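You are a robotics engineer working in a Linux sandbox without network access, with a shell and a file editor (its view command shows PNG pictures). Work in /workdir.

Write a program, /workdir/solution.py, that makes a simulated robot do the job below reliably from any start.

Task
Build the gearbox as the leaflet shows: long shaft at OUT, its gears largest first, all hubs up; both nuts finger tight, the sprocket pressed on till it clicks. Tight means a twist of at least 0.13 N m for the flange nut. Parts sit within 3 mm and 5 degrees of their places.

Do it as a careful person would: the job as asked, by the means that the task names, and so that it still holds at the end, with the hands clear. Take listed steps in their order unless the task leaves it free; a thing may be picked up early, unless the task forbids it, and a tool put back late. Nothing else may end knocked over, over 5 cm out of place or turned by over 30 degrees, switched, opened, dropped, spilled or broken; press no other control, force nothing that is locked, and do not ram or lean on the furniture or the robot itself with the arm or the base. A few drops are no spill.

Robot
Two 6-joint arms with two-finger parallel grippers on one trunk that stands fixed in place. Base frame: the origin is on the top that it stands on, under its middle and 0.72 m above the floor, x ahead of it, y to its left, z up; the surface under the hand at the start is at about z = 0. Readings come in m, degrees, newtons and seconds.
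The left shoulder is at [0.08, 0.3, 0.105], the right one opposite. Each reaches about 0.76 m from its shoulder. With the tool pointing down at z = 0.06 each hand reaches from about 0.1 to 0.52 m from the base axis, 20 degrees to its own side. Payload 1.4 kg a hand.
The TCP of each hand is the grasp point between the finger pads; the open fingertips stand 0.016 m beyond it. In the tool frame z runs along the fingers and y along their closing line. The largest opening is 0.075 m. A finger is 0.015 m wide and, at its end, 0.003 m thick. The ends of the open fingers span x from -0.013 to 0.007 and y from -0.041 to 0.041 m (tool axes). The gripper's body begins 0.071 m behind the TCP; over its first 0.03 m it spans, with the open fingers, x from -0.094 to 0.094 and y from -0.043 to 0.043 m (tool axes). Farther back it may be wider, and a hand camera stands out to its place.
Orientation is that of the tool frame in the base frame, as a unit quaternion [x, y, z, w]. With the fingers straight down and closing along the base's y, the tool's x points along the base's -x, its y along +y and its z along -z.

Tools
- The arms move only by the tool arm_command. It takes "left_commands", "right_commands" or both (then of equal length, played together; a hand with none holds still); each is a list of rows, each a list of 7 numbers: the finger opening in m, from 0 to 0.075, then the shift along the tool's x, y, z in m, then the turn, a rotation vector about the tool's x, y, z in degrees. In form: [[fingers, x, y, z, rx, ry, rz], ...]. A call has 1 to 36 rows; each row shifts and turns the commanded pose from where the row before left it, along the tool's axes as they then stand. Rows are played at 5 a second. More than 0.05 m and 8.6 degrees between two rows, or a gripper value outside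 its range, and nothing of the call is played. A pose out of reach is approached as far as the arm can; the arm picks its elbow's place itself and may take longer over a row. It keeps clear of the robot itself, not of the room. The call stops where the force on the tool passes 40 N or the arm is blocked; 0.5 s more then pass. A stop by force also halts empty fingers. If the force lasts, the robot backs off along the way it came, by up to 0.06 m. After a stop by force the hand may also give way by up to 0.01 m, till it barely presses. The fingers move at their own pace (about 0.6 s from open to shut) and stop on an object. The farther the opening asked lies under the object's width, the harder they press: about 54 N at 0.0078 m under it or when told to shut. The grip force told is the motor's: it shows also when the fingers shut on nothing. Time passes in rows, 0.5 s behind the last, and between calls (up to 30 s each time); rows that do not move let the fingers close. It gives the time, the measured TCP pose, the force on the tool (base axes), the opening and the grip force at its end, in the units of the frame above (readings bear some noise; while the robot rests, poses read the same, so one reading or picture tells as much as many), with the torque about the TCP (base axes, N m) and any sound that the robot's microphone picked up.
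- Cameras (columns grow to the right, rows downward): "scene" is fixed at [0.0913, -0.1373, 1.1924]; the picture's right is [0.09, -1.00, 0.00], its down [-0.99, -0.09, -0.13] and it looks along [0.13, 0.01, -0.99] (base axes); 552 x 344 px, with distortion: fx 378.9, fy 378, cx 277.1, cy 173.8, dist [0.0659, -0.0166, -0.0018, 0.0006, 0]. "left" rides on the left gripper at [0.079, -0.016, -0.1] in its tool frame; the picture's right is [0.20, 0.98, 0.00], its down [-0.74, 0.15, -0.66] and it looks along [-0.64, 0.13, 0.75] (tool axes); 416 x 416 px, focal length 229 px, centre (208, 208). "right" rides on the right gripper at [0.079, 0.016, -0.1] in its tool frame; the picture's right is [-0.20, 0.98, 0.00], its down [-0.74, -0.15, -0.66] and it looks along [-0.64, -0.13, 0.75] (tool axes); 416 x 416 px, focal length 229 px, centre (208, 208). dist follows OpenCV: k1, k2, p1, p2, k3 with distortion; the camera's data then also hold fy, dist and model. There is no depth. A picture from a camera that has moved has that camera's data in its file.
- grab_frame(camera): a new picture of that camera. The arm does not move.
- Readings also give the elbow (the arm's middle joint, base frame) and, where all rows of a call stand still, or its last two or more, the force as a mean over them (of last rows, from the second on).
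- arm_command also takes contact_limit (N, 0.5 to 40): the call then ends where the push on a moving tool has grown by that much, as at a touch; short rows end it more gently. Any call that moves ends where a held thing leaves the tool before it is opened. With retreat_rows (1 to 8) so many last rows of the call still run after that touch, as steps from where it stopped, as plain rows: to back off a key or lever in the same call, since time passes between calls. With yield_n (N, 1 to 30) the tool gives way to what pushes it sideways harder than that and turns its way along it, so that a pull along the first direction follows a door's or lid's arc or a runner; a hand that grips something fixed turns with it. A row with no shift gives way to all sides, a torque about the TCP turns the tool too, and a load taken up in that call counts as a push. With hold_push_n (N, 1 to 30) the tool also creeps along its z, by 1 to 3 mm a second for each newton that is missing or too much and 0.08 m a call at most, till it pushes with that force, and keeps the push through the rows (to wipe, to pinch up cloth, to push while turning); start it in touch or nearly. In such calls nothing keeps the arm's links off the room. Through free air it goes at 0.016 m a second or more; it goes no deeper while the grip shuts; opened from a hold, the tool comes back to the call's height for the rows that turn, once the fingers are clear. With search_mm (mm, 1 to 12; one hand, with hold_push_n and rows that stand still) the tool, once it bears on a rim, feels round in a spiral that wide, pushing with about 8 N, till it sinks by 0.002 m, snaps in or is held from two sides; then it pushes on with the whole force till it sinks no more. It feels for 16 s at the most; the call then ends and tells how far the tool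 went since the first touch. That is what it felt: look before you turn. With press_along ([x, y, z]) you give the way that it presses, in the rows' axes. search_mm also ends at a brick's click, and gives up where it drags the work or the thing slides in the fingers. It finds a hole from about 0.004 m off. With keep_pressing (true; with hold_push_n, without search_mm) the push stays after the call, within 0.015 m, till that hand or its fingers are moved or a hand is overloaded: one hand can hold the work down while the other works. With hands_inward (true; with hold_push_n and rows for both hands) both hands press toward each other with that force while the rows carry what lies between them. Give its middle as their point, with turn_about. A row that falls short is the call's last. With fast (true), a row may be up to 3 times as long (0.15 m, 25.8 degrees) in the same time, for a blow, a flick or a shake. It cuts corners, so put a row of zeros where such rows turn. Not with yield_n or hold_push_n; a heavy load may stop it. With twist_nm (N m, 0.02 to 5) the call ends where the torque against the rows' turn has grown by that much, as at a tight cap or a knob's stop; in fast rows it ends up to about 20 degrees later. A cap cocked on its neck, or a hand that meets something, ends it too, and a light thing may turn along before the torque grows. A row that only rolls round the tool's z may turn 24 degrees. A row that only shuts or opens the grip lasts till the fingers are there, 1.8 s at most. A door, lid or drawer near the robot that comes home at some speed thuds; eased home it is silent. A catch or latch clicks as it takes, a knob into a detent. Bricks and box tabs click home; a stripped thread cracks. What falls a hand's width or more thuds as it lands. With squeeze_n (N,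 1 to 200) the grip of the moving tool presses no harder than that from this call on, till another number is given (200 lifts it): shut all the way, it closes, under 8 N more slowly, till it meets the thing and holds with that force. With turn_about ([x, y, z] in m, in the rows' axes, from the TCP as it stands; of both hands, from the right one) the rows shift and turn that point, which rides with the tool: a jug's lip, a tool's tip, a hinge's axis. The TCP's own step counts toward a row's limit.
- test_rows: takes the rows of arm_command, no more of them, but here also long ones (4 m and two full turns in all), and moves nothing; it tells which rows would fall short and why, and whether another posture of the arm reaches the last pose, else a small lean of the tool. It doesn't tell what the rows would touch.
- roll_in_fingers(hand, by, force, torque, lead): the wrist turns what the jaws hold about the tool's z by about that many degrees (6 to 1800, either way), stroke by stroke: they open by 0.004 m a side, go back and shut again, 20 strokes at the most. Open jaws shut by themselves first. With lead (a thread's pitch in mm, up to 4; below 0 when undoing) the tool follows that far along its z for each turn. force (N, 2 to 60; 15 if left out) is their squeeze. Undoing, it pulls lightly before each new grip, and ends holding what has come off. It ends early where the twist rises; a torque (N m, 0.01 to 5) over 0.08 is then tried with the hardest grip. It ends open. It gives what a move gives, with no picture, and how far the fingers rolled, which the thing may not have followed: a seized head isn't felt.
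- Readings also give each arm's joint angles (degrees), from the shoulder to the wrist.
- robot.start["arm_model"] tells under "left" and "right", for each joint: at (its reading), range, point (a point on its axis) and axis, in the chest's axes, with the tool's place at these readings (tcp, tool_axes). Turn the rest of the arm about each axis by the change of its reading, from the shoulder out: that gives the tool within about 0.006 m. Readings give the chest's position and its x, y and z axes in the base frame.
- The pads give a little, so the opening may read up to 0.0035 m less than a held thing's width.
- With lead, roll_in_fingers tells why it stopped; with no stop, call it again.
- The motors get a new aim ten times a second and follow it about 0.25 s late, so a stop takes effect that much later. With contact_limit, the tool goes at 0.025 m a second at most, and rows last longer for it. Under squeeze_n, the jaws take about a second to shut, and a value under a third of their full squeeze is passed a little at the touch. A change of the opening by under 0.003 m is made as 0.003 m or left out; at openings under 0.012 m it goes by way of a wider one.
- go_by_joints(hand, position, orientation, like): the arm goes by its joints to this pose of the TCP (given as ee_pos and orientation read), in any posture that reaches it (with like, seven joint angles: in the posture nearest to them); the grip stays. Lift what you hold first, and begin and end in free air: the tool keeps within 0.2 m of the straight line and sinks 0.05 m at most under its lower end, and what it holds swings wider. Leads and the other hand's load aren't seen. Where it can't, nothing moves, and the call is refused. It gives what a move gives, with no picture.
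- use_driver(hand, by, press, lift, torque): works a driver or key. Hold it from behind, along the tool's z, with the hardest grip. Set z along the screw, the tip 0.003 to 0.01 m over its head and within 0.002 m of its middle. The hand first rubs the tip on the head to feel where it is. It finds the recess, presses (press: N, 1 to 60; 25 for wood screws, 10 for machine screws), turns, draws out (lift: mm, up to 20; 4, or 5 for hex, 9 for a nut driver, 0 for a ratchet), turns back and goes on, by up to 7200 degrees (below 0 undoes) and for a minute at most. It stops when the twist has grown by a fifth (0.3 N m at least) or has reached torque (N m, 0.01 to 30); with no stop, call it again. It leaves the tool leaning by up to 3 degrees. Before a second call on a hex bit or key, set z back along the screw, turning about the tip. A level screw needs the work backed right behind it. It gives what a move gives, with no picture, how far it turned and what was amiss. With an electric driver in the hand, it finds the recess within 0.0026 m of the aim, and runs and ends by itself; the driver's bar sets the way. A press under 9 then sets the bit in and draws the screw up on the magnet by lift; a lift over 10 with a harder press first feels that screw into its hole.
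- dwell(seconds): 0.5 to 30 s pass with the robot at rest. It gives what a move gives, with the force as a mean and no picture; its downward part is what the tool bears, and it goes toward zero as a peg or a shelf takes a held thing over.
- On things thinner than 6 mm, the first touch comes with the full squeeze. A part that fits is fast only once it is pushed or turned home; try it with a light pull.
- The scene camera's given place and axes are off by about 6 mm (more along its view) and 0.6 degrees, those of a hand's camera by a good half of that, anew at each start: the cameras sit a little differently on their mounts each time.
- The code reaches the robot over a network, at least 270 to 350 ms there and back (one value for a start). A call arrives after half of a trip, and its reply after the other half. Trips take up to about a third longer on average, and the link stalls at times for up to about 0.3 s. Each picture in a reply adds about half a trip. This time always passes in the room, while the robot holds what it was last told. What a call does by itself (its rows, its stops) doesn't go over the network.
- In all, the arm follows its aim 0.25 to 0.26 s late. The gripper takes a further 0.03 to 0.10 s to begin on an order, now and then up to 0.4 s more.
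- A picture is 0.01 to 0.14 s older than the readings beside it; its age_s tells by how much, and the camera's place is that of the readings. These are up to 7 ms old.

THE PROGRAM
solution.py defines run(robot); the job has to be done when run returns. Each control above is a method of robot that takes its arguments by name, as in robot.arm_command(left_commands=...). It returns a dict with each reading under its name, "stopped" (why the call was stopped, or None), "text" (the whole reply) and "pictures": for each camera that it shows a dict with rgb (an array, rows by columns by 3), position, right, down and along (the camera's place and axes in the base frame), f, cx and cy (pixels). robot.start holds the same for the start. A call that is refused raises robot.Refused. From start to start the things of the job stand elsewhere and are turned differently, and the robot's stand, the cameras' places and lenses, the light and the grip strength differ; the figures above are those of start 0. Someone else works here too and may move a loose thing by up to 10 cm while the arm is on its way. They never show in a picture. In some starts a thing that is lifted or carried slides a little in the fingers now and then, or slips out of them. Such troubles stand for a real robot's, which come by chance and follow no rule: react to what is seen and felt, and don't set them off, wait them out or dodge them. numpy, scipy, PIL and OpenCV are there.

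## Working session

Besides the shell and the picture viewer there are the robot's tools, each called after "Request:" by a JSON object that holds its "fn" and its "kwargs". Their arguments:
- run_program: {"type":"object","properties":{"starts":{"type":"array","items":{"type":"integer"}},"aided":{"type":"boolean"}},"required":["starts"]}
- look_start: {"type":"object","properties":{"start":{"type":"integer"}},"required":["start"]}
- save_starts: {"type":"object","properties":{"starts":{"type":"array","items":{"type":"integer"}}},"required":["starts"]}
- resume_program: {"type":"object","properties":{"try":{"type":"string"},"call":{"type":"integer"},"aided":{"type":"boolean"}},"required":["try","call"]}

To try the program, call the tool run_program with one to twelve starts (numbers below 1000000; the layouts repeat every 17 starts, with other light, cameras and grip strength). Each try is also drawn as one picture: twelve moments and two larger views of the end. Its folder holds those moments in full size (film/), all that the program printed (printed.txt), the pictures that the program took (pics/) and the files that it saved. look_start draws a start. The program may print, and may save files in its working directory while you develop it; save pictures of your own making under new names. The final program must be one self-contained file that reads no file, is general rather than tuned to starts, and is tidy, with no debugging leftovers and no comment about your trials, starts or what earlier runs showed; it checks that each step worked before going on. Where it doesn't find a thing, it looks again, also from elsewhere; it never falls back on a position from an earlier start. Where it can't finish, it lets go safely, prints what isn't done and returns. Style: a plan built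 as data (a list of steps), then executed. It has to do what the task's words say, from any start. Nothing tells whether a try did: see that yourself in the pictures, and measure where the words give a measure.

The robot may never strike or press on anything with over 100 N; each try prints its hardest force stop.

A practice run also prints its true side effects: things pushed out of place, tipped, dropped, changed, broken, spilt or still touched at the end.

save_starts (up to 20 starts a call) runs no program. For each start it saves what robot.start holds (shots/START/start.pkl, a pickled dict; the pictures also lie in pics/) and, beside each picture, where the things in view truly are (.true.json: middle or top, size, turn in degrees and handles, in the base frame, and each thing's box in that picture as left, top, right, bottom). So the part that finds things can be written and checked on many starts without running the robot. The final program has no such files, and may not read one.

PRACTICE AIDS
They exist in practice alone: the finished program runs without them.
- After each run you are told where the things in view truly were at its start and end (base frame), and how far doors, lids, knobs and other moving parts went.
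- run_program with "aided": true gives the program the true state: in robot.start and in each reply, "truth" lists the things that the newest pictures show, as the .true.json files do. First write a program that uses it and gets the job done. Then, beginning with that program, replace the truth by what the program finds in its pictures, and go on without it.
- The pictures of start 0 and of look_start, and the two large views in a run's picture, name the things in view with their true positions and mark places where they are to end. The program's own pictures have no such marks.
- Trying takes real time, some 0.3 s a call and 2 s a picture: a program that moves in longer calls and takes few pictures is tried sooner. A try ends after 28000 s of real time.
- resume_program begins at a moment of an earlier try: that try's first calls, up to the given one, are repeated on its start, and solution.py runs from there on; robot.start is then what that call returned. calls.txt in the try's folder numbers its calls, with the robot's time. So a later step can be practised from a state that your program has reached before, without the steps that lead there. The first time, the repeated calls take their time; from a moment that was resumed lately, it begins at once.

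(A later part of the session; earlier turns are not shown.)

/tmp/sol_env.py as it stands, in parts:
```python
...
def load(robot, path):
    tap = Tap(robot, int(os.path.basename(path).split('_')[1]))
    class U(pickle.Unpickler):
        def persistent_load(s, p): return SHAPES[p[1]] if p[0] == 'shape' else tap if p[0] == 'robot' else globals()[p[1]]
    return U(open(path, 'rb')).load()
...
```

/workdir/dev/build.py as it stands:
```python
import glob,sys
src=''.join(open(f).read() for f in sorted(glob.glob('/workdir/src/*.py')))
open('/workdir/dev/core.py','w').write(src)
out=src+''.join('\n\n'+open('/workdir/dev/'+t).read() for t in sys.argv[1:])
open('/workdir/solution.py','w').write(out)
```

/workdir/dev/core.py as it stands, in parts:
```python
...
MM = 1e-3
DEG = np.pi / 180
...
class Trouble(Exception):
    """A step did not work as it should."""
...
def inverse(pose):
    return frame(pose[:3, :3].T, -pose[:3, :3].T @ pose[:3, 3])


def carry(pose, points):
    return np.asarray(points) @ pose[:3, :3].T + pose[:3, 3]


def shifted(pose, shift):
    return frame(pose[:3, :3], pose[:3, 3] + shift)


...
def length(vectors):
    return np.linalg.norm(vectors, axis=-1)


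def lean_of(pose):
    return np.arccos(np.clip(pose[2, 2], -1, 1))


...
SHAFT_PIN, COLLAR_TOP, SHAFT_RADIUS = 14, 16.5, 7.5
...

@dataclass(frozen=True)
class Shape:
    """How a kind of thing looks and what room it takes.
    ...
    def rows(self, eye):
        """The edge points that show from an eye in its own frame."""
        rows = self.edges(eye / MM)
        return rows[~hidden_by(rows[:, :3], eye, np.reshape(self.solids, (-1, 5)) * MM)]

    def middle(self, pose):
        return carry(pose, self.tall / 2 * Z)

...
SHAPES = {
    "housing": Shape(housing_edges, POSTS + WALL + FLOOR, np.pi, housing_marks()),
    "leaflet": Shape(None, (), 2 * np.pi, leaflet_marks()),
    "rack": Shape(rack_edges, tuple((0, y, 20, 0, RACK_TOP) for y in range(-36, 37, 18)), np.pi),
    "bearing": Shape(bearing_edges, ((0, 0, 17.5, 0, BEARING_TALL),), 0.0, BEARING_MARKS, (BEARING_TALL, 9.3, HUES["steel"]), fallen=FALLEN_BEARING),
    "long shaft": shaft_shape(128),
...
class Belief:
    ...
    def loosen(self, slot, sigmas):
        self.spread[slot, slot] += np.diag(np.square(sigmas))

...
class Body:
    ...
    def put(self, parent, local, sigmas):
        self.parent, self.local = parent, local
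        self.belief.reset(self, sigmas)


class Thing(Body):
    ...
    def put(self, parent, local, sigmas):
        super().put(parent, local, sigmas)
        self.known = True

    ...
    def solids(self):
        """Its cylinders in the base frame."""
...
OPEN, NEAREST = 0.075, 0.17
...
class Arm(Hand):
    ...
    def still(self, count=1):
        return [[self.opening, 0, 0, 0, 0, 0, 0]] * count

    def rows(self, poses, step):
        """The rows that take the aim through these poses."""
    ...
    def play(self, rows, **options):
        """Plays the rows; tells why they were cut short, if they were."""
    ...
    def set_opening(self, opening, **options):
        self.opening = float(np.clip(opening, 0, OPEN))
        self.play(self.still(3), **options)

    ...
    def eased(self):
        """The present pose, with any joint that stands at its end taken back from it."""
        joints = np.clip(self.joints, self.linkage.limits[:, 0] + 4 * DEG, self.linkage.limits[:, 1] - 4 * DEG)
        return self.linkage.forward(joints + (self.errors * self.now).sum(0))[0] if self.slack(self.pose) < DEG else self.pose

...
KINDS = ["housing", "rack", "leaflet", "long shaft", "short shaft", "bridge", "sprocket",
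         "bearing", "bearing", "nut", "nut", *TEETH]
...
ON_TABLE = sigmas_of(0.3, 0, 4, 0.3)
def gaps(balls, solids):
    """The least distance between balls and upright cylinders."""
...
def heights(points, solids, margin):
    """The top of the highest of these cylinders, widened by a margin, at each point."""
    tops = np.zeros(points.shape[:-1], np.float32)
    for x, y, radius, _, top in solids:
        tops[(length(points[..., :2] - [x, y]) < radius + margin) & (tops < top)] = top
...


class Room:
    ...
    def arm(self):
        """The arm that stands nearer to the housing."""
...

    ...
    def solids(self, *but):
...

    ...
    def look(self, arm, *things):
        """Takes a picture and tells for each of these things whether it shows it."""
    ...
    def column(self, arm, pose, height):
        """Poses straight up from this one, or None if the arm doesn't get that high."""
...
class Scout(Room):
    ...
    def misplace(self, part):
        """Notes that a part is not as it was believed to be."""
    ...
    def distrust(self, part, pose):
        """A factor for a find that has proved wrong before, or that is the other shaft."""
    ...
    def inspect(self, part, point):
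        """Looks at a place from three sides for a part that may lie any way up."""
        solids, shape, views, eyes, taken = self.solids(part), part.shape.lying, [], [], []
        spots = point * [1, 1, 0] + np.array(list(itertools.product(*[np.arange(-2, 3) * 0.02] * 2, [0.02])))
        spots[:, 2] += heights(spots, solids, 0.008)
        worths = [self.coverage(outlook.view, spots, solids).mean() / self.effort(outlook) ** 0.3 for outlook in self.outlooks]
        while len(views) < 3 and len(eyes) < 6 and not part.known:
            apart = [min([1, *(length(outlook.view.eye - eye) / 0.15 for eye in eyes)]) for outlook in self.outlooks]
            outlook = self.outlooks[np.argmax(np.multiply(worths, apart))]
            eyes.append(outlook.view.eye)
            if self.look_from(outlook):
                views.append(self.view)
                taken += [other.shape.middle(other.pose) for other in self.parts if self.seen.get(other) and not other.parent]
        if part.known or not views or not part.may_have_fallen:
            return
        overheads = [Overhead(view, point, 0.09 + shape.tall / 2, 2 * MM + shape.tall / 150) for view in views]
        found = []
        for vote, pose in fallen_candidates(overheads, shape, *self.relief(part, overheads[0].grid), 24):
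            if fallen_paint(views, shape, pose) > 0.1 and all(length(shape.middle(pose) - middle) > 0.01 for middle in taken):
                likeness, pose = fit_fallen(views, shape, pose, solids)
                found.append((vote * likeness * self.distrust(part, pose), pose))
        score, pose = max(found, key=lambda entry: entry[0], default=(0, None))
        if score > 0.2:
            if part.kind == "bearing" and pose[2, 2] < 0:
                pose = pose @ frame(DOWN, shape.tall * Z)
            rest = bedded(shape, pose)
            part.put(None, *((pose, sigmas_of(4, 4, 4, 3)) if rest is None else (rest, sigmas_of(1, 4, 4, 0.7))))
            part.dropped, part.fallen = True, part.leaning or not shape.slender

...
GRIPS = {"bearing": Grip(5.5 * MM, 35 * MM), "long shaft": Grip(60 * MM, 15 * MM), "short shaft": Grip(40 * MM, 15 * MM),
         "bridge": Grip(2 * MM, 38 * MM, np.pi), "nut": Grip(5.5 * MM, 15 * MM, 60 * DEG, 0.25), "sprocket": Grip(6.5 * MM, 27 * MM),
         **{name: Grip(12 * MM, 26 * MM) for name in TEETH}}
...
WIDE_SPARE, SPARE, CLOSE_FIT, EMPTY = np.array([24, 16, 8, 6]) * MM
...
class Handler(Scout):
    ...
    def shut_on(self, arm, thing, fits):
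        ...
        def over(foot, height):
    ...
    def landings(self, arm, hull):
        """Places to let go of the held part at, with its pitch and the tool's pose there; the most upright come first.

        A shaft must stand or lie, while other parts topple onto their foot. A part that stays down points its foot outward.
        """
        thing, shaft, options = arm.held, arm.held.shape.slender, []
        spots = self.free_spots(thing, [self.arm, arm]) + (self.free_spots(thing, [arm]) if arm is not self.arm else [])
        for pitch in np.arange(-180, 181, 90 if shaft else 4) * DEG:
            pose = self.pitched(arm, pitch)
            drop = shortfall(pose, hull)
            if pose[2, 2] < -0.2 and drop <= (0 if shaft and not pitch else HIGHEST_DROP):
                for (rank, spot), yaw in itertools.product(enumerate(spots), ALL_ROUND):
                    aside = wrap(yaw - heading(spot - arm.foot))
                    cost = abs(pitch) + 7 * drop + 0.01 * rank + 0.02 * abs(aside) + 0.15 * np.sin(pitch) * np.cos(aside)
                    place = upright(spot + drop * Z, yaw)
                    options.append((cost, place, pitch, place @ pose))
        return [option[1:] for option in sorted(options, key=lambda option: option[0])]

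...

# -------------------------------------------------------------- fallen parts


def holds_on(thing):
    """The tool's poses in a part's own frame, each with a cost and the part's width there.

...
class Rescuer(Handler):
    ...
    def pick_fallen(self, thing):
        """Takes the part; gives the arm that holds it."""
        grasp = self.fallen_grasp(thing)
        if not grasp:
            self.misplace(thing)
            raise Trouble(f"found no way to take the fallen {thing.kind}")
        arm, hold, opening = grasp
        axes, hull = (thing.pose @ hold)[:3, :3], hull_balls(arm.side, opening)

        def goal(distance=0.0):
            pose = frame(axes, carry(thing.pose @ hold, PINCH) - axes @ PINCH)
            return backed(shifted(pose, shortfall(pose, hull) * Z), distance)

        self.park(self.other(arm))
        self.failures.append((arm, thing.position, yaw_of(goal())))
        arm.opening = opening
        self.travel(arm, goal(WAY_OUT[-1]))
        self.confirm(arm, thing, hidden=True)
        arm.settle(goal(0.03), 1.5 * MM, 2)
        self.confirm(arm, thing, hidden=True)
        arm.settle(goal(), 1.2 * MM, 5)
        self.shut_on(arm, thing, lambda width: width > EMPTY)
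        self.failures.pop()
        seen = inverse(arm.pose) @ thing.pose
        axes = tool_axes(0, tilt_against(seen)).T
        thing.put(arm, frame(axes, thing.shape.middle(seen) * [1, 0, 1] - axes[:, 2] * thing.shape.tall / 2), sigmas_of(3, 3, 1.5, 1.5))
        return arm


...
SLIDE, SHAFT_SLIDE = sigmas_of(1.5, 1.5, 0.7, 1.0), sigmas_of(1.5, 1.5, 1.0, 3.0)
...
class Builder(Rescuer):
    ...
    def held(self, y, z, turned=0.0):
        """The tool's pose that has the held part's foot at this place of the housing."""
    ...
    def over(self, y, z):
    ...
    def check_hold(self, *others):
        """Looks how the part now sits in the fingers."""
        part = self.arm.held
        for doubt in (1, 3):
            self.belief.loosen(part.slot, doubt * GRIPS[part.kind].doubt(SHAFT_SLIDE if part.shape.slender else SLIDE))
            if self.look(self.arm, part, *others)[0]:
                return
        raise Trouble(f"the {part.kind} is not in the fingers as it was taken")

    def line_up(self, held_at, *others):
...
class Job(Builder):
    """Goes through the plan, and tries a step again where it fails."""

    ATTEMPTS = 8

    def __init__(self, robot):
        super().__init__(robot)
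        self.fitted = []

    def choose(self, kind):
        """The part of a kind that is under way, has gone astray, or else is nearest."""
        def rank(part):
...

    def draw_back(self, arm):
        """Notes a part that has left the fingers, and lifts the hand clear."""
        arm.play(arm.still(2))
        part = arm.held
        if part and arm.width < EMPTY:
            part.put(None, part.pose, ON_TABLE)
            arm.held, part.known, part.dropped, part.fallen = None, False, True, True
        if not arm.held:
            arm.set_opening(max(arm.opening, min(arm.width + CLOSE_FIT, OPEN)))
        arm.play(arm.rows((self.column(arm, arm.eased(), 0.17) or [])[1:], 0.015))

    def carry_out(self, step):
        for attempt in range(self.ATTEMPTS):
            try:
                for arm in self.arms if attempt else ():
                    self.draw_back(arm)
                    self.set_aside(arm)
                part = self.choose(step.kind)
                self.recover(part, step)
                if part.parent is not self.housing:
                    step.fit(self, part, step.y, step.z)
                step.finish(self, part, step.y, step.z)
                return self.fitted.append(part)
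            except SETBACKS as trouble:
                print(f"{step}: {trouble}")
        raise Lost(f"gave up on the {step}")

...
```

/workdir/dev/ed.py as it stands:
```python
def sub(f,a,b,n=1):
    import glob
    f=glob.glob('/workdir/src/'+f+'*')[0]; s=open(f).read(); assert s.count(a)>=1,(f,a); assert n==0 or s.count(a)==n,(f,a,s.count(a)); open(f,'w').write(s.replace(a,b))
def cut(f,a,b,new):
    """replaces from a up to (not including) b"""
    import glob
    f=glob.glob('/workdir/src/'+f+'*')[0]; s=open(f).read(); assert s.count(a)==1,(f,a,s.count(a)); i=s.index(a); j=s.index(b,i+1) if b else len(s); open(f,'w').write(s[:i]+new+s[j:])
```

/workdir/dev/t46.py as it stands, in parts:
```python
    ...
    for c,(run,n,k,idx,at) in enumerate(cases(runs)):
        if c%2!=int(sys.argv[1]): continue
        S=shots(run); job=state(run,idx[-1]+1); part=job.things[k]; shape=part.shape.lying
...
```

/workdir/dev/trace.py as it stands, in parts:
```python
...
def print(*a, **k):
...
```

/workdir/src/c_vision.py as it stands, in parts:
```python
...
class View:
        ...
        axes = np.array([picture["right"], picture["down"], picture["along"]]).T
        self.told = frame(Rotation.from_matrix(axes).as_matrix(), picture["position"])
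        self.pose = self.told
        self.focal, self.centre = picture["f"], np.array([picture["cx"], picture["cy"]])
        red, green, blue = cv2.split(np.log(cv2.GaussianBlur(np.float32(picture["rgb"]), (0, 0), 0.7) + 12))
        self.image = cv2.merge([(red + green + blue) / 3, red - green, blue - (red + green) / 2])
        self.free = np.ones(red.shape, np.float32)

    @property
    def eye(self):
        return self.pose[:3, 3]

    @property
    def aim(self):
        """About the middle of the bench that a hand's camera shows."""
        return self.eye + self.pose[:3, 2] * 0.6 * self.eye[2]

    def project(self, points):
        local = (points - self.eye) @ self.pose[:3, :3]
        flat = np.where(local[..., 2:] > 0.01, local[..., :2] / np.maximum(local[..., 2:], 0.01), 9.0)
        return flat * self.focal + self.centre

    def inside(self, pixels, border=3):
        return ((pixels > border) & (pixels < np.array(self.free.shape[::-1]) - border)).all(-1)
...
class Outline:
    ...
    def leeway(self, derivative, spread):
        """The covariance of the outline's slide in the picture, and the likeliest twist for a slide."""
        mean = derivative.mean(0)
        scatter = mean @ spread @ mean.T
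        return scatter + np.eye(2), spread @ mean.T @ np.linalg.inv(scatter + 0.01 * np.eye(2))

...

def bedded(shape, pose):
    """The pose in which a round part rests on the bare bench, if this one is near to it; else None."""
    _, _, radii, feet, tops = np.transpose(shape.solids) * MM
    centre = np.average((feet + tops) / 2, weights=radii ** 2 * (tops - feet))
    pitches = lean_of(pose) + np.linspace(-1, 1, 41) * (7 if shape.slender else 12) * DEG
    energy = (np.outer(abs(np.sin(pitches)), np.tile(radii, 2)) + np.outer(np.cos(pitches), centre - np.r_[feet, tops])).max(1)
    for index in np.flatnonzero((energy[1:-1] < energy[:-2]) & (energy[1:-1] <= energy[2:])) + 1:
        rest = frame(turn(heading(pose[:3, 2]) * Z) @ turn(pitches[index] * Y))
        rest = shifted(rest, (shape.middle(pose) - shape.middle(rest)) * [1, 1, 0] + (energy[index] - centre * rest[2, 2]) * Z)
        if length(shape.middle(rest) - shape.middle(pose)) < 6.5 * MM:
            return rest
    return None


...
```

```bash
cd /workdir/dev && cp /tmp/t46_1.pkl /tmp/t46_1a.pkl && sed -i 's/if c%2!=int(sys.argv\[1\]): continue/if c%2!=int(sys.argv[1]) or (run,n) in done: continue/; s/^    out=\[\]$/    f="\/tmp\/t46_%s.pkl"%sys.argv[1]; out=pickle.load(open(f,"rb")) if os.path.exists(f) else []; done={(o["run"],o["n"]) for o in out}/' t46.py && (OMP_NUM_THREADS=1 timeout 3000 python t46.py 1 036 > /tmp/a1.txt 2>&1 &); sleep 500; wc -l /tmp/a?.txt; tail -n 2 /tmp/a0.txt
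```

```text
  32 /tmp/a0.txt
  14 /tmp/a1.txt
  46 total
036_start28 335 long shaft 40
036_start30 127 short shaft 40
```

```bash
cd /workdir/dev; pgrep -af t46.py; wc -l /tmp/a?.txt; ls -la /tmp/t46_*; cmp ../solution.py solution_run035.py && echo same || echo "solution.py differs from run 035"; head -c 300 ../solution.py; tail -n 5 ../solution.py
```

```text
  36 /tmp/a0.txt
  22 /tmp/a1.txt
  58 total
-rw-r--r-- 1 agent agent 479180 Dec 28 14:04 /tmp/t46_0.pkl
-rw-r--r-- 1 agent agent 494885 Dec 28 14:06 /tmp/t46_1.pkl
-rw-r--r-- 1 agent agent 204683 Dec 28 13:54 /tmp/t46_1a.pkl
../solution.py solution_run035.py differ: byte 57339, line 1168
solution.py differs from run 035
"""Builds the gearbox of the leaflet with a two-armed robot.

The arms' readings are degrees off, so every picture of a hand camera is matched
against outline models of the fingers, the housing and the parts. One Kalman
filter learns from these matches where the things are and how each arm errs, and    except (*SETBACKS, Lost, robot.Refused) as trouble:
        print(trouble)
    job.clear_away()
    left = PLAN[len(job.fitted):]
    print("Not done: " + ", ".join(map(str, left)) if left else "The gearbox is built.")
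```

```bash
cd /workdir/dev && cat > t47.py <<'E'
from st import *
O=[o for i in (0,1) for o in pickle.load(open('/tmp/t46_%d.pkl'%i,'rb'))]
O.sort(key=lambda o:(o['run'],o['n']))
def depth(points,solids):
    x,y,z=points.T[...,None]
    across=np.hypot(x-solids[:,0],y-solids[:,1])-solids[:,2]; up=np.maximum(solids[:,3]-z,z-solids[:,4])
    return (np.hypot(np.maximum(across,0),np.maximum(up,0))+np.minimum(np.maximum(across,up),0)).min(1)
def feats(shape,pose,solids):
    d=depth(carry(pose,shape.rims),solids)
    ax=depth(carry(pose,np.outer(np.linspace(.008,shape.tall-.008,20),Z)),solids)-.0075 if shape.slender else d
    return (d<-.0015).mean(),ax.min()*1e3,(ax<-.004).mean()
if __name__=='__main__':
  for o in O:
    shape=SHAPES[KINDS[o['k']]]; t=o['truth']
    C=sorted([c for c in o['C'] if c[1]>0],key=lambda c:-c[0]*c[1])
    def right(c): return t is not None and length(shape.middle(c[2])-t[0])<.013 and (abs(lean_of(c[2])/DEG-t[1])<30 or KINDS[o['k']]=='bearing')
    def f(c): return '%.2f in%.2f d%.0f'%(c[0]*c[1],*feats(shape,c[2],o['solids'])[:2])
    good=[c for c in C if right(c)][:1]; bad=[c for c in C if not right(c) and c[0]*c[1]>.17][:2]
    if o['run'].endswith('22') and o['n']>660 : t='floor'
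    if good or bad: print(o['run'][9:],o['n'],KINDS[o['k']][:9],'?' if t is None else '','| good',*map(f,good),'| bad',' ; '.join(map(f,bad)))
E
python t47.py
```

```text
19 230 long shaf  | good 0.40 in0.00 d-1 | bad 0.26 in0.04 d-8 ; 0.23 in0.05 d-9
19 251 long shaf  | good 0.41 in0.01 d-5 | bad 0.25 in0.05 d-11 ; 0.24 in0.16 d-10
19 446 large red  | good 0.61 in0.00 d1 | bad 0.38 in0.00 d-1 ; 0.34 in0.00 d2
19 684 small blu  | good 0.33 in0.02 d-2 | bad 0.25 in0.00 d-1 ; 0.24 in0.06 d-4
19 715 small blu  | good 0.24 in0.05 d-4 | bad 0.27 in0.03 d-4 ; 0.26 in0.00 d-1
19 739 small blu  | good | bad 0.24 in0.03 d-3 ; 0.23 in0.18 d-5
19 753 small blu  | good 0.32 in0.00 d-1 | bad 0.24 in0.03 d-4 ; 0.23 in0.00 d1
19 771 small blu  | good 0.34 in0.03 d-2 | bad 0.30 in0.00 d0 ; 0.30 in0.06 d-5
19 786 small blu  | good 0.24 in0.11 d-4 | bad 0.23 in0.10 d-4 ; 0.22 in0.00 d0
19 863 small blu  | good 0.47 in0.00 d10 | bad 0.30 in0.00 d11 ; 0.19 in0.00 d13
19 884 small blu ? | good | bad 0.46 in0.00 d7 ; 0.40 in0.00 d7
22 58 bearing  | good 0.34 in0.00 d2 | bad 0.33 in0.00 d12 ; 0.31 in0.00 d15
22 186 short sha  | good 0.34 in0.00 d1 | bad 0.21 in0.12 d-10 ; 0.20 in0.01 d-2
22 276 long shaf  | good 0.31 in0.00 d-1 | bad 0.18 in0.02 d-9 ; 0.17 in0.14 d-10
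22 361 small red ? | good | bad 0.25 in0.00 d15 ; 0.21 in0.03 d-5
22 382 small red ? | good | bad 0.43 in0.00 d5 ; 0.36 in0.00 d6
22 406 small red ? | good | bad 0.42 in0.00 d5 ; 0.37 in0.00 d4
22 578 small blu  | good | bad 0.19 in0.24 d-5
22 591 small blu  | good | bad 0.18 in0.03 d-2 ; 0.18 in0.02 d-2
22 665 large gre  | good | bad 0.23 in0.12 d-4 ; 0.20 in0.04 d-3
22 682 large gre  | good | bad 0.21 in0.03 d-5 ; 0.21 in0.04 d-2
22 734 large gre  | good | bad 0.18 in0.07 d-4 ; 0.18 in0.05 d-5
22 741 large gre  | good | bad 0.22 in0.03 d-4 ; 0.21 in0.04 d-3
22 760 large gre  | good | bad 0.20 in0.07 d-5 ; 0.20 in0.04 d-6
22 768 large gre  | good | bad 0.25 in0.04 d-5 ; 0.22 in0.01 d-3
22 781 large gre  | good | bad 0.22 in0.20 d-6 ; 0.19 in0.00 d1
22 797 large gre  | good | bad 0.18 in0.12 d-4
22 843 large gre  | good | bad 0.19 in0.00 d-1 ; 0.18 in0.04 d-3
22 850 large gre  | good | bad 0.20 in0.01 d-2 ; 0.20 in0.00 d1
22 903 large gre  | good | bad 0.18 in0.11 d-5
22 911 large gre  | good | bad 0.22 in0.03 d-4 ; 0.21 in0.07 d-4
22 930 large gre  | good | bad 0.22 in0.00 d-1 ; 0.19 in0.01 d-3
22 946 large gre  | good | bad 0.20 in0.01 d-4 ; 0.19 in0.05 d-4
22 998 large gre  | good | bad 0.22 in0.07 d-4
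22 1005 large gre  | good | bad 0.24 in0.03 d-2 ; 0.22 in0.16 d-6
22 1024 large gre  | good | bad 0.21 in0.04 d-4 ; 0.20 in0.05 d-3
22 1078 large gre  | good | bad 0.19 in0.00 d-0 ; 0.18 in0.03 d-2
22 1086 large gre  | good | bad 0.21 in0.07 d-3 ; 0.21 in0.01 d-5
24 155 bearing  | good 0.66 in0.00 d1 | bad 0.36 in0.20 d-4 ; 0.34 in0.00 d-1
24 218 short sha  | good 0.48 in0.00 d3 | bad 0.24 in0.11 d-11 ; 0.23 in0.05 d-6
24 495 small yel  | good 0.38 in0.03 d-3 | bad 0.29 in0.05 d-5 ; 0.25 in0.00 d-1
24 536 small yel  | good 0.39 in0.02 d-2 | bad 0.34 in0.02 d-4 ; 0.27 in0.00 d1
24 832 nut ? | good | bad 0.44 in0.00 d-1 ; 0.43 in0.03 d-2
24 848 nut ? | good | bad 0.46 in0.00 d-1 ; 0.46 in0.00 d1
24 878 nut ? | good | bad 0.46 in0.00 d0 ; 0.43 in0.05 d-2
24 906 nut  | good | bad 0.45 in0.00 d1 ; 0.44 in0.00 d2
24 934 nut  | good 0.43 in0.00 d-1 | bad 0.38 in0.00 d-1 ; 0.36 in0.00 d-1
24 961 nut  | good 0.45 in0.00 d-0 | bad 0.45 in0.00 d-1 ; 0.43 in0.00 d-1
26 70 bearing  | good 0.35 in0.00 d1 | bad 0.31 in0.30 d-5 ; 0.30 in0.23 d-5
26 94 bearing  | good 0.27 in0.03 d-3 | bad 0.26 in0.00 d4 ; 0.26 in0.00 d0
26 116 bearing  | good | bad 0.42 in0.00 d1 ; 0.31 in0.07 d-2
26 200 bearing  | good 0.40 in0.00 d2 | bad 0.36 in0.00 d1 ; 0.28 in0.00 d8
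26 224 bearing  | good 0.36 in0.00 d51 | bad 0.19 in0.23 d-6
26 285 short sha  | good 0.38 in0.00 d1 | bad 0.27 in0.16 d-7 ; 0.22 in0.07 d-10
26 361 long shaf  | good 0.39 in0.00 d-1 | bad 0.24 in0.18 d-8 ; 0.19 in0.03 d-0
26 656 large gre  | good 0.22 in0.00 d-1 | bad 0.20 in0.00 d-1 ; 0.19 in0.00 d-1
26 781 nut ? | good | bad 0.43 in0.00 d-1 ; 0.41 in0.00 d-0
28 106 bearing  | good 0.33 in0.00 d4 | bad 0.31 in0.23 d-5 ; 0.30 in0.13 d-2
28 127 bearing  | good 0.58 in0.00 d1 | bad 0.43 in0.00 d-1 ; 0.41 in0.00 d-1
28 294 long shaf  | good | bad 0.21 in0.17 d-11 ; 0.20 in0.09 d-15
28 335 long shaf  | good | bad 0.25 in0.05 d-11 ; 0.23 in0.15 d-11
28 355 long shaf  | good | bad 0.25 in0.12 d-11 ; 0.19 in0.12 d-11
30 127 short sha  | good 0.45 in0.02 d-1 | bad 0.26 in0.14 d-8 ; 0.25 in0.02 d-7
30 206 short sha  | good 0.27 in0.02 d-3 | bad 0.23 in0.01 d-11 ; 0.22 in0.16 d-11
30 397 small red ? | good | bad 0.23 in0.12 d-5 ; 0.21 in0.16 d-5
30 412 small red  | good | bad 0.24 in0.05 d-2 ; 0.22 in0.07 d-5
30 439 small red  | good 0.34 in0.00 d2 | bad 0.28 in0.00 d4 ; 0.21 in0.00 d7
30 602 small yel  | good 0.29 in0.03 d-2 | bad 0.25 in0.05 d-2 ; 0.25 in0.06 d-5
30 763 small blu  | good 0.31 in0.03 d-3 | bad 0.29 in0.00 d2 ; 0.28 in0.00 d2
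30 851 small gre  | good 0.42 in0.05 d-5 | bad 0.26 in0.02 d-2 ; 0.26 in0.03 d-4
30 1031 nut  | good | bad 0.49 in0.00 d71 ; 0.45 in0.00 d71
```

```bash
cd /workdir && for a in "28 30[5-7]" "28 36[5-7]" "26 79[0-2]"; do set -- $a; grep -E "^$2 " runs/036_start$1/replies.txt | sed -E "s/'stopped': '([^']{0,22})[^']*'/\1/; s/_orientation[^]]*\]//; s/_torque.*_width/ w/; s/, '[a-z]*_grasp_force.*//" | cut -c1-220; done; grep -h -A12 "pick_fallen .* bearing w 13.2" runs/03*/log.txt | cut -c1-190 | grep -v "\[\] $"
```

```text
305 arm_command {'right_commands': 2} {'stopped': None, 't': 864.7, 'right_ee_pos': [0.2935, 0.0975, 0.0268], 'right, 'right_contact_force': [0.1, 1.1, -0.1], 'right w': 0.039
306 arm_command {'right_commands': 3} {'stopped': None, 't': 866.5, 'right_ee_pos': [0.2875, 0.0969, 0.0291], 'right, 'right_contact_force': [-0.1, -0.4, 4.1], 'right_mean force': [-0.1, 0.0, 2.38], 'right w': 0.0108
307 arm_command {'right_commands': 36} {stopped in row 4 (righ, 't': 868.4, 'right_ee_pos': [0.2858, 0.098, 0.0309], 'right, 'right_contact_force': [1.8, 0.0, 1.3], 'right w': 0.0093
365 arm_command {'left_commands': 2} {'stopped': None, 't': 1087.8, 'left_ee_pos': [0.2823, 0.0979, 0.0214], 'left, 'left_contact_force': [-2.3, -1.7, 5.4], 'left w': 0.039
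366 arm_command {'left_commands': 3} {'stopped': None, 't': 1089.7, 'left_ee_pos': [0.2804, 0.0988, 0.0242], 'left, 'left_contact_force': [-1.7, -4.3, 9.3], 'left_mean force': [-1.19, -4.13, 7.74], 'left w': 0.0123
367 arm_command {'left_commands': 29} {stopped in row 5 (left, 't': 1091.5, 'left_ee_pos': [0.2796, 0.0972, 0.0275], 'left, 'left_contact_force': [1.1, 0.5, 0.4], 'left w': 0.0093
790 arm_command {'left_commands': 3} {'stopped': None, 't': 1988.5, 'left_ee_pos': [0.3739, 0.1728, 0.0402], 'left, 'left_contact_force': [1.4, 7.6, 14.0], 'left w': 0.0448
791 arm_command {'left_commands': 3} {'stopped': None, 't': 1994.7, 'left_ee_pos': [0.367, 0.1747, 0.0368], 'left, 'left_contact_force': [-2.1, 11.2, 12.0], 'left_mean force': [-2.02, 10.46, 11.52], 'left w': 0.0243
792 arm_command {'left_commands': 23} {stopped in row 6 (left, 't': 1997.3, 'left_ee_pos': [0.3639, 0.1777, 0.044], 'left, 'left_contact_force': [3.4, -2.2, -0.4], 'left w': 0.0077
  70 pick_fallen left bearing w 13.2 lean 84 alpha 89 at [408.3 131.2  34.1] true [394. 134.] z[12. 48.] tilt 136 yaw -30.0
  72 look l21 [False] bearing [  -5.4   35.8   15.1 -120.   -36.5   41.7] at [279.1 120.8  41.5] true [275. 134.] z[22. 59.] tilt 142 yaw -114.0
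  76 put_down [280.  120.    8.9] yaw 15 pitch 36 tilt 53
  79 adopt small red gear True [266.7 358.8]
  79 adopt bearing True [284.7 124.8]
  79 adopt small green gear True [508.7 -65.2]
  79 inspect bearing at [280.6 118.7   0. ] -> True fallen False lean 0 [284.7 124.3   5.5] true [280. 127.] z[ 0. 11.] tilt 180 yaw -111.0
  81 look l23 [True] bearing [  -0.1   -0.    -0.  -115.2  -33.8    0.3] at [284.1 123.9   0.1] true [280. 127.] z[ 0. 11.] tilt 180 yaw -111.0
  83 look l24 [True] bearing [  -0.1   -0.1   -0.  -115.1  -33.7    0.5] at [284.2 124.1   0.2] true [280. 127.] z[ 0. 11.] tilt 180 yaw -111.0
  88 close_on left bearing w 33.8 tilt 0 yaw -90 at [284.  124.1   0.2]
  91 look l25 [True] bearing [ -0.5  -1.7 127.5  -0.6 -21.9  46.1] at [398.6 136.1  45.9] true [394. 138.] z[45. 57.] tilt 179 yaw 17.0
  95 look l26 [True] bearing [  0.   -0.3 127.5  -0.5 -24.2  29. ] at [398.7 133.8  28.8] true [394. 136.] z[28. 39.] tilt 180 yaw 17.0
```

```bash
cd /workdir/dev && python - <<'E'
from ed import *
# centre of weight
sub('b_shapes','''    @property
    def slender(self):''','''    @property
    def centre(self):
        """The height of its centre of gravity."""
        _, _, radii, feet, tops = np.transpose(self.solids) * MM
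        return np.average((feet + tops) / 2, weights=radii ** 2 * (tops - feet))

    @property
    def slender(self):''')
cut('c_vision','def bedded(shape, pose):','    for index in np.flatnonzero((energy','''def bedded(shape, pose, ground):
    """The pose in which a round part rests on level ground at that height, if this one is near to it; else None."""
    (_, _, radii, feet, tops), centre = np.transpose(shape.solids) * MM, shape.centre
    pitches = lean_of(pose) + np.linspace(-1, 1, 41) * (7 if shape.slender else 12) * DEG
    energy = ground + (np.outer(abs(np.sin(pitches)), np.tile(radii, 2)) + np.outer(np.cos(pitches), centre - np.r_[feet, tops])).max(1)
''')
sub('c_vision','''        mean = derivative.mean(0)
''','''        mean = derivative.sum(0) / max(len(derivative), 1)
''')
sub('g_search','''                found.append((vote * likeness * self.distrust(part, pose), pose))
''','''                found.append((vote * likeness * self.distrust(part, pose) * has_room(shape, pose, solids), pose))
''')
sub('g_search','''            rest = bedded(shape, pose)
''','''            middle = shape.middle(pose)
            rest = bedded(shape, pose, heights(middle, solids[solids[:, 4] < middle[2]], 0) if part.kind == "nut" else 0.0)
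''')
sub('g_search','''@dataclass(frozen=True)
class Outlook:''','''def has_room(shape, pose, solids):
    """False for a shaft that would pass through something there, as where the housing's rim is taken for one."""
    spine = carry(pose, np.outer(np.linspace(0.008, shape.tall - 0.008, 20), Z))
    return not shape.slender or gaps(np.c_[spine, np.zeros(len(spine))], solids) > MM


@dataclass(frozen=True)
class Outlook:''')
# dead zone of pitches
sub('h_handling','''        A shaft must stand or lie, while other parts topple onto their foot. A part that stays down points its foot outward.
        """
        thing, shaft, options = arm.held, arm.held.shape.slender, []
''','''        A shaft must stand or lie. Other parts topple onto their foot, or else are stood on edge: in between, they
        would rock back and go over. A part that stays down points its foot outward.
        """
        thing, shaft, options = arm.held, arm.held.shape.slender, []
        toppling = np.arctan2(thing.shape.solids[0][2] * MM, thing.shape.centre) - 4 * DEG
        pitches = [pitch for pitch in np.arange(-180, 181, 90 if shaft else 4) * DEG if shaft or not toppling < abs(pitch) < 90 * DEG]
''')
sub('h_handling','''        for pitch in np.arange(-180, 181, 90 if shaft else 4) * DEG:
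            pose = self.pitched''','''        for pitch in pitches:
            pose = self.pitched''')
# light pull
sub('h_rescue','''        self.shut_on(arm, thing, lambda width: width > EMPTY)
        self.failures.pop()
        seen = inverse(arm.pose) @ thing.pose
''','''        self.shut_on(arm, thing, lambda width: width > (2.5 * SHAFT_RADIUS * MM if thing.shape.teeth else EMPTY))
        seen, gripped = inverse(arm.pose) @ thing.pose, arm.pose
        if arm.play(arm.rows([shifted(gripped, LIGHT_PULL * Z)], 4 * MM) + arm.still(2)) or (arm.pose - gripped)[2, 3] < LIGHT_PULL / 2:
            arm.held = None
            self.misplace(thing)
            raise Trouble(f"what was taken for the {thing.kind} does not come up")
        self.failures.pop()
''')
sub('h_rescue','''# -------------------------------------------------------------- fallen parts

''','''# -------------------------------------------------------------- fallen parts

LIGHT_PULL = 16 * MM

''')
# the shaft must be there
sub('i_assembly','''        """Looks how the part now sits in the fingers."""
        part = self.arm.held
        for doubt in (1, 3):
            self.belief.loosen(part.slot, doubt * GRIPS[part.kind].doubt(SHAFT_SLIDE if part.shape.slender else SLIDE))
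            if self.look(self.arm, part, *others)[0]:
                return
        raise Trouble(f"the {part.kind} is not in the fingers as it was taken")
''','''        """Looks how the part now sits in the fingers, and whether what it goes onto is still there."""
        part = self.arm.held
        for doubt in (1, 3):
            self.belief.loosen(part.slot, doubt * GRIPS[part.kind].doubt(SHAFT_SLIDE if part.shape.slender else SLIDE))
            held, *standing = self.look(self.arm, part, *others)
            if held and False not in standing:
                return
        raise Trouble("the shaft is not as it was fitted" if held else f"the {part.kind} is not in the fingers as it was taken")
''')
cut('j_plan','''    def draw_back(self, arm):''','''    def carry_out''','''    def draw_back(self, arm):
        """Lifts the hand clear, and notes a part that has left the fingers; one that is caught is let go."""
        def lift():
            return arm.play(arm.rows((self.column(arm, arm.eased(), 0.17) or [])[1:], 0.015))

        arm.play(arm.still(2))
        part = arm.held
        if part and arm.width > EMPTY and not lift():
            return
        if part:
            part.put(None, part.pose, ON_TABLE)
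            arm.held, part.known, part.dropped, part.fallen = None, False, True, True
        arm.set_opening(max(arm.opening, min(arm.width + CLOSE_FIT, OPEN)))
        lift()

''')
sub('j_plan','ATTEMPTS = 8','ATTEMPTS = 14')
E
cd .. && python dev/build.py && sed -n '/^def bedded/,/^def grounded/p' src/c_vision.py
```

```text
def bedded(shape, pose, ground):
    """The pose in which a round part rests on level ground at that height, if this one is near to it; else None."""
    (_, _, radii, feet, tops), centre = np.transpose(shape.solids) * MM, shape.centre
    pitches = lean_of(pose) + np.linspace(-1, 1, 41) * (7 if shape.slender else 12) * DEG
    energy = ground + (np.outer(abs(np.sin(pitches)), np.tile(radii, 2)) + np.outer(np.cos(pitches), centre - np.r_[feet, tops])).max(1)
    for index in np.flatnonzero((energy[1:-1] < energy[:-2]) & (energy[1:-1] <= energy[2:])) + 1:
        rest = frame(turn(heading(pose[:3, 2]) * Z) @ turn(pitches[index] * Y))
        rest = shifted(rest, (shape.middle(pose) - shape.middle(rest)) * [1, 1, 0] + (energy[index] - centre * rest[2, 2]) * Z)
        if length(shape.middle(rest) - shape.middle(pose)) < 6.5 * MM:
            return rest
    return None


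def grounded(shape, pose):
```

```bash
cd /workdir/dev && python - <<'E'
from ed import *
sub('j_plan','''        def lift():
            return arm.play(arm.rows((self.column(arm, arm.eased(), 0.17) or [])[1:], 0.015))

        arm.play(arm.still(2))
        part = arm.held
        if part and arm.width > EMPTY and not lift():
            return
''','''        def lift():
            stop = arm.play(arm.rows((self.column(arm, arm.eased(), 0.17) or [])[1:], 0.015))
            return not stop or "out of reach" in stop

        arm.play(arm.still(2))
        part = arm.held
        if part and arm.width > EMPTY and lift():
            return
''')
E
cd .. && for r in 021 024 025 026 027 028 029 030 031 032 033 036; do echo $r $(cat runs/${r}_*/log.txt 2>/dev/null | grep -c "\[True, False\]") $(cat runs/${r}_*/log.txt 2>/dev/null | grep -c -E "\[True, (True|None)\]"); done; grep -l "\[True, False\]" runs/0[23]*/log.txt
```

```text
021 0 96
024 0 25
025 0 154
026 0 0
027 0 0
028 0 0
029 0 0
030 0 0
031 0 0
032 0 288
033 0 250
036 4 102
runs/036_start30/log.txt
```

```bash
cd /workdir && python dev/build.py && wc -l solution.py && cd dev && cat fk.sh && ./fk.sh 1 2>&1 | tail -20
```

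```text
2635 solution.py
#!/bin/bash
cd /workdir/dev; export OMP_NUM_THREADS=1 OPENBLAS_NUM_THREADS=1; (timeout 550 python fake.py "range(0,17,2)" $1 > /tmp/f0.txt 2>&1 & timeout 550 python fake.py "range(1,17,2)" $1 > /tmp/f1.txt 2>&1; wait); cat /tmp/f0.txt /tmp/f1.txt
0 100 t=534 cpu=34 r0 l-25+r0 r-30 r-25 r-5 r-25 r-20 r-10 r-5 r-10 r-5 r-10 r0 r-15 r-20 r-20
2 102 t=622 cpu=43 l0 <l [653. 410.]>[595. 465.] [-12.  32. -90.   0.]>+l-25+l0 l-10 l-15 l-10 l-30 l-10 l-15 l6(14)+l-10 r0+l-15 l-10 l-20 l-10 l-15 r-5+l-15 l-25
4 104 t=545 cpu=30 l0 l0 l0 l-10 l-10 l-35 l-10 l-15 l-10 l-20 l-10 l-10 l-5 l-15 l-25 r0+l-15
6 106 t=603 cpu=81 l-40 <l [676. 404.]>[619. 460.] [-24.  36. -90.   0.]>+l-30+l0 l0 l-10 l18(17)+l-10 l-25 l-10 l-15 l-10 r0+l-15 l-10 l-15 l-5 l-15 l-15 l-15
8 108 t=580 cpu=38 l0 l-5 l-10 l-15 l-10 l-25 l-10 r0+l-15 l-10 l-15 l-10 l0+l-15 l-15 l-15 l-25 r-15+l-15
10 110 t=637 cpu=36 l0 l-35+l0 l0 l-10 l-10 l-25 l-10 l-15 l-10 r-5+l-15 l-10 l-25 l-5 l-15 r-30+l-15 r0+l-15
12 112 t=604 cpu=50 l0 l-5 l0 l-5 l-5 l-25 r0+l-5 l-25 l-5 r0+l-10 l-5 l-20 l0(18) l-25 l-15 r0+l-10
14 114 t=515 cpu=41 l-5 l-35 l-25 l-20 l-5 l-40 l-10 l-10 l-5 r0(19)+l-10 l-5 l-10 l0(16) l-20(14) l-15 l-10
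16 116 t=561 cpu=34 l-40+r0 l0+r0 r-25 r-20 r-10 r-25 r-10 r-10 r-5 r-15 r-5 r-10 r0 r-15 r-15 r-10
1 101 t=576 cpu=41 r-5 l-5+r0 r-30 r-25 r-5 r-25 r-10 r-10 r-10 r-10 r-5 r-10 r0 r6+r-15 r0+r-15 r-10
3 103 t=573 cpu=27 l0 l0 l0 l-5 l-10 l-35(12) l-10 l-15 l-10 l-25 l-10 l-15 l-10 l-15 r0+l-15 r0+l-15
5 105 t=581 cpu=59 l-40+l-5 l-30+l0 l0 l-10 l-10 l-30 l-10 l-15 l-10 l-30 l-10 l-30 l-30 l-15 l-20 r0+l-15
7 107 t=582 cpu=77 l-20+r0 l0+r0 r-25 r-20 r-10 r-25 r-10 r-10(19) r-10 r-15 r-10 r-25 r0 <r [ 156. -280.]>[ 225. -240.] [  0. -24. -90.   0.]>+r-15 r-20(17) r-15
9 109 t=611 cpu=50 l-40+l0 <l [823. 235.]>[672. 366.] [-24.  64.  90.   3.]>+l-40 l-40 l-30 l-15 l-25(11) l-15 l-15 l-15 r0+l-15 l-15 l-15 l-25 l-15 l-15 r0+l-15
11 111 t=599 cpu=40 l0 l-5 l0 l-5 l-10 l-25 l-10 l-15 l-5(14) r0+l-15 l-10 l-15 l-20 l-15 r0+l-15 r-35+l-15
13 113 t=565 cpu=81 l0(15)+r0 l-30+r0 r0 r-5 r-5 r-25 r-5 r-10 r-5 r-35 r-5 r-15 r0 r-15 r-30+r-15 r-10
15 115 t=601 cpu=60 l0 l0 l0 l-5 l0 r0(8)+l-25 l0 l-10 l0 l-10 l-5 l-20 l0 l-15 r0+l-15 r0+l-10
```

```bash
cd /workdir && diff <(cat dev/solution_run035.py) solution.py | head -300
```

```text
451a452,457
>     def centre(self):
>         """The height of its centre of gravity."""
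>         _, _, radii, feet, tops = np.transpose(self.solids) * MM
>         return np.average((feet + tops) / 2, weights=radii ** 2 * (tops - feet))
> 
>     @property
674c680
<         mean = derivative.mean(0)
---
>         mean = derivative.sum(0) / max(len(derivative), 1)
870,873c876,878
< def bedded(shape, pose):
<     """The pose in which a round part rests on the bare bench, if this one is near to it; else None."""
<     _, _, radii, feet, tops = np.transpose(shape.solids) * MM
<     centre = np.average((feet + tops) / 2, weights=radii ** 2 * (tops - feet))
---
> def bedded(shape, pose, ground):
>     """The pose in which a round part rests on level ground at that height, if this one is near to it; else None."""
>     (_, _, radii, feet, tops), centre = np.transpose(shape.solids) * MM, shape.centre
875c880
<     energy = (np.outer(abs(np.sin(pitches)), np.tile(radii, 2)) + np.outer(np.cos(pitches), centre - np.r_[feet, tops])).max(1)
---
>     energy = ground + (np.outer(abs(np.sin(pitches)), np.tile(radii, 2)) + np.outer(np.cos(pitches), centre - np.r_[feet, tops])).max(1)
1168,1169c1173,1174
<     def lifted(self, pose, height):
<         """The pose moved to that height, tilted outward and drawn in no more than the arm needs; it sheers off from the arm's foot."""
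---
>     def at_height(self, pose, height):
>         """The pose moved to that height, or None. It is tilted outward and drawn in as the arm needs, and sheers off from the arm's foot."""
1179a1185,1190
>     def lifted(self, pose, height):
>         moved = self.at_height(pose, height)
>         if moved is None:
>             raise Trouble(f"the {self.side} arm does not get high enough there")
>         return moved
> 
1208c1219
<         return self.lifted(frame(tool_axes(swing + roll, tilt), self.foot + reach * level(swing)), 0.19)
---
>         return self.at_height(frame(tool_axes(swing + roll, tilt), self.foot + reach * level(swing)), 0.19)
1360c1371
<         poses = [pose] + [arm.lifted(pose, z) for z in np.linspace(pose[2, 3], height, max(count, 0) + 1)[1:]]
---
>         poses = [pose] + [arm.at_height(pose, z) for z in np.linspace(pose[2, 3], height, max(count, 0) + 1)[1:]]
1423a1435,1440
> def has_room(shape, pose, solids):
>     """False for a shaft that would pass through something there, as where the housing's rim is taken for one."""
>     spine = carry(pose, np.outer(np.linspace(0.008, shape.tall - 0.008, 20), Z))
>     return not shape.slender or gaps(np.c_[spine, np.zeros(len(spine))], solids) > MM
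> 
> 
1619c1636
<         solids, shape, views, eyes = self.solids(part), part.shape.lying, [], []
---
>         solids, shape, views, eyes, taken = self.solids(part), part.shape.lying, [], [], []
1628a1646
>                 taken += [other.shape.middle(other.pose) for other in self.parts if self.seen.get(other) and not other.parent]
1634c1652
<             if fallen_paint(views, shape, pose) > 0.1:
---
>             if fallen_paint(views, shape, pose) > 0.1 and all(length(shape.middle(pose) - middle) > 0.01 for middle in taken):
1636c1654
<                 found.append((vote * likeness * self.distrust(part, pose), pose))
---
>                 found.append((vote * likeness * self.distrust(part, pose) * has_room(shape, pose, solids), pose))
1641c1659,1660
<             rest = bedded(shape, pose)
---
>             middle = shape.middle(pose)
>             rest = bedded(shape, pose, heights(middle, solids[solids[:, 4] < middle[2]], 0) if part.kind == "nut" else 0.0)
2047c2066,2067
<         A shaft must stand or lie, while other parts topple onto their foot. A part that stays down points its foot outward.
---
>         A shaft must stand or lie. Other parts topple onto their foot, or else are stood on edge: in between, they
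>         would rock back and go over. A part that stays down points its foot outward.
2049a2070,2071
>         toppling = np.arctan2(thing.shape.solids[0][2] * MM, thing.shape.centre) - 4 * DEG
>         pitches = [pitch for pitch in np.arange(-180, 181, 90 if shaft else 4) * DEG if shaft or not toppling < abs(pitch) < 90 * DEG]
2051c2073
<         for pitch in np.arange(-180, 181, 90 if shaft else 4) * DEG:
---
>         for pitch in pitches:
2091a2114,2115
> LIGHT_PULL = 16 * MM
> 
2157c2181,2186
<         self.shut_on(arm, thing, lambda width: width > EMPTY)
---
>         self.shut_on(arm, thing, lambda width: width > (2.5 * SHAFT_RADIUS * MM if thing.shape.teeth else EMPTY))
>         seen, gripped = inverse(arm.pose) @ thing.pose, arm.pose
>         if arm.play(arm.rows([shifted(gripped, LIGHT_PULL * Z)], 4 * MM) + arm.still(2)) or (arm.pose - gripped)[2, 3] < LIGHT_PULL / 2:
>             arm.held = None
>             self.misplace(thing)
>             raise Trouble(f"what was taken for the {thing.kind} does not come up")
2159d2187
<         seen = inverse(arm.pose) @ thing.pose
2214c2242
<         """Looks how the part now sits in the fingers."""
---
>         """Looks how the part now sits in the fingers, and whether what it goes onto is still there."""
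2218c2246,2247
<             if self.look(self.arm, part, *others)[0]:
---
>             held, *standing = self.look(self.arm, part, *others)
>             if held and False not in standing:
2220c2249
<         raise Trouble(f"the {part.kind} is not in the fingers as it was taken")
---
>         raise Trouble("the shaft is not as it was fitted" if held else f"the {part.kind} is not in the fingers as it was taken")
2520c2549
<     ATTEMPTS = 8
---
>     ATTEMPTS = 14
2553,2563c2582,2596
<     def draw_back(self):
<         """Notes a part that has left the fingers, and lifts the hands clear."""
<         for arm in self.arms:
<             arm.play(arm.still(2))
<             part = arm.held
<             if part and arm.width < EMPTY:
<                 part.put(None, part.pose, ON_TABLE)
<                 arm.held, part.known, part.dropped, part.fallen = None, False, True, True
<             if not arm.held:
<                 arm.set_opening(max(arm.opening, min(arm.width + CLOSE_FIT, OPEN)))
<             arm.play(arm.rows((self.column(arm, arm.eased(), 0.17) or [])[1:], 0.015))
---
>     def draw_back(self, arm):
>         """Lifts the hand clear, and notes a part that has left the fingers; one that is caught is let go."""
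>         def lift():
>             stop = arm.play(arm.rows((self.column(arm, arm.eased(), 0.17) or [])[1:], 0.015))
>             return not stop or "out of reach" in stop
> 
>         arm.play(arm.still(2))
>         part = arm.held
>         if part and arm.width > EMPTY and lift():
>             return
>         if part:
>             part.put(None, part.pose, ON_TABLE)
>             arm.held, part.known, part.dropped, part.fallen = None, False, True, True
>         arm.set_opening(max(arm.opening, min(arm.width + CLOSE_FIT, OPEN)))
>         lift()
2568,2570c2601,2602
<                 if attempt:
<                     self.draw_back()
<                 for arm in self.arms:
---
>                 for arm in self.arms if attempt else ():
>                     self.draw_back(arm)
2584d2615
<         self.draw_back()
2586a2618
>                 self.draw_back(arm)
2589c2621
<             except SETBACKS as trouble:
---
>             except (*SETBACKS, self.robot.Refused) as trouble:
```

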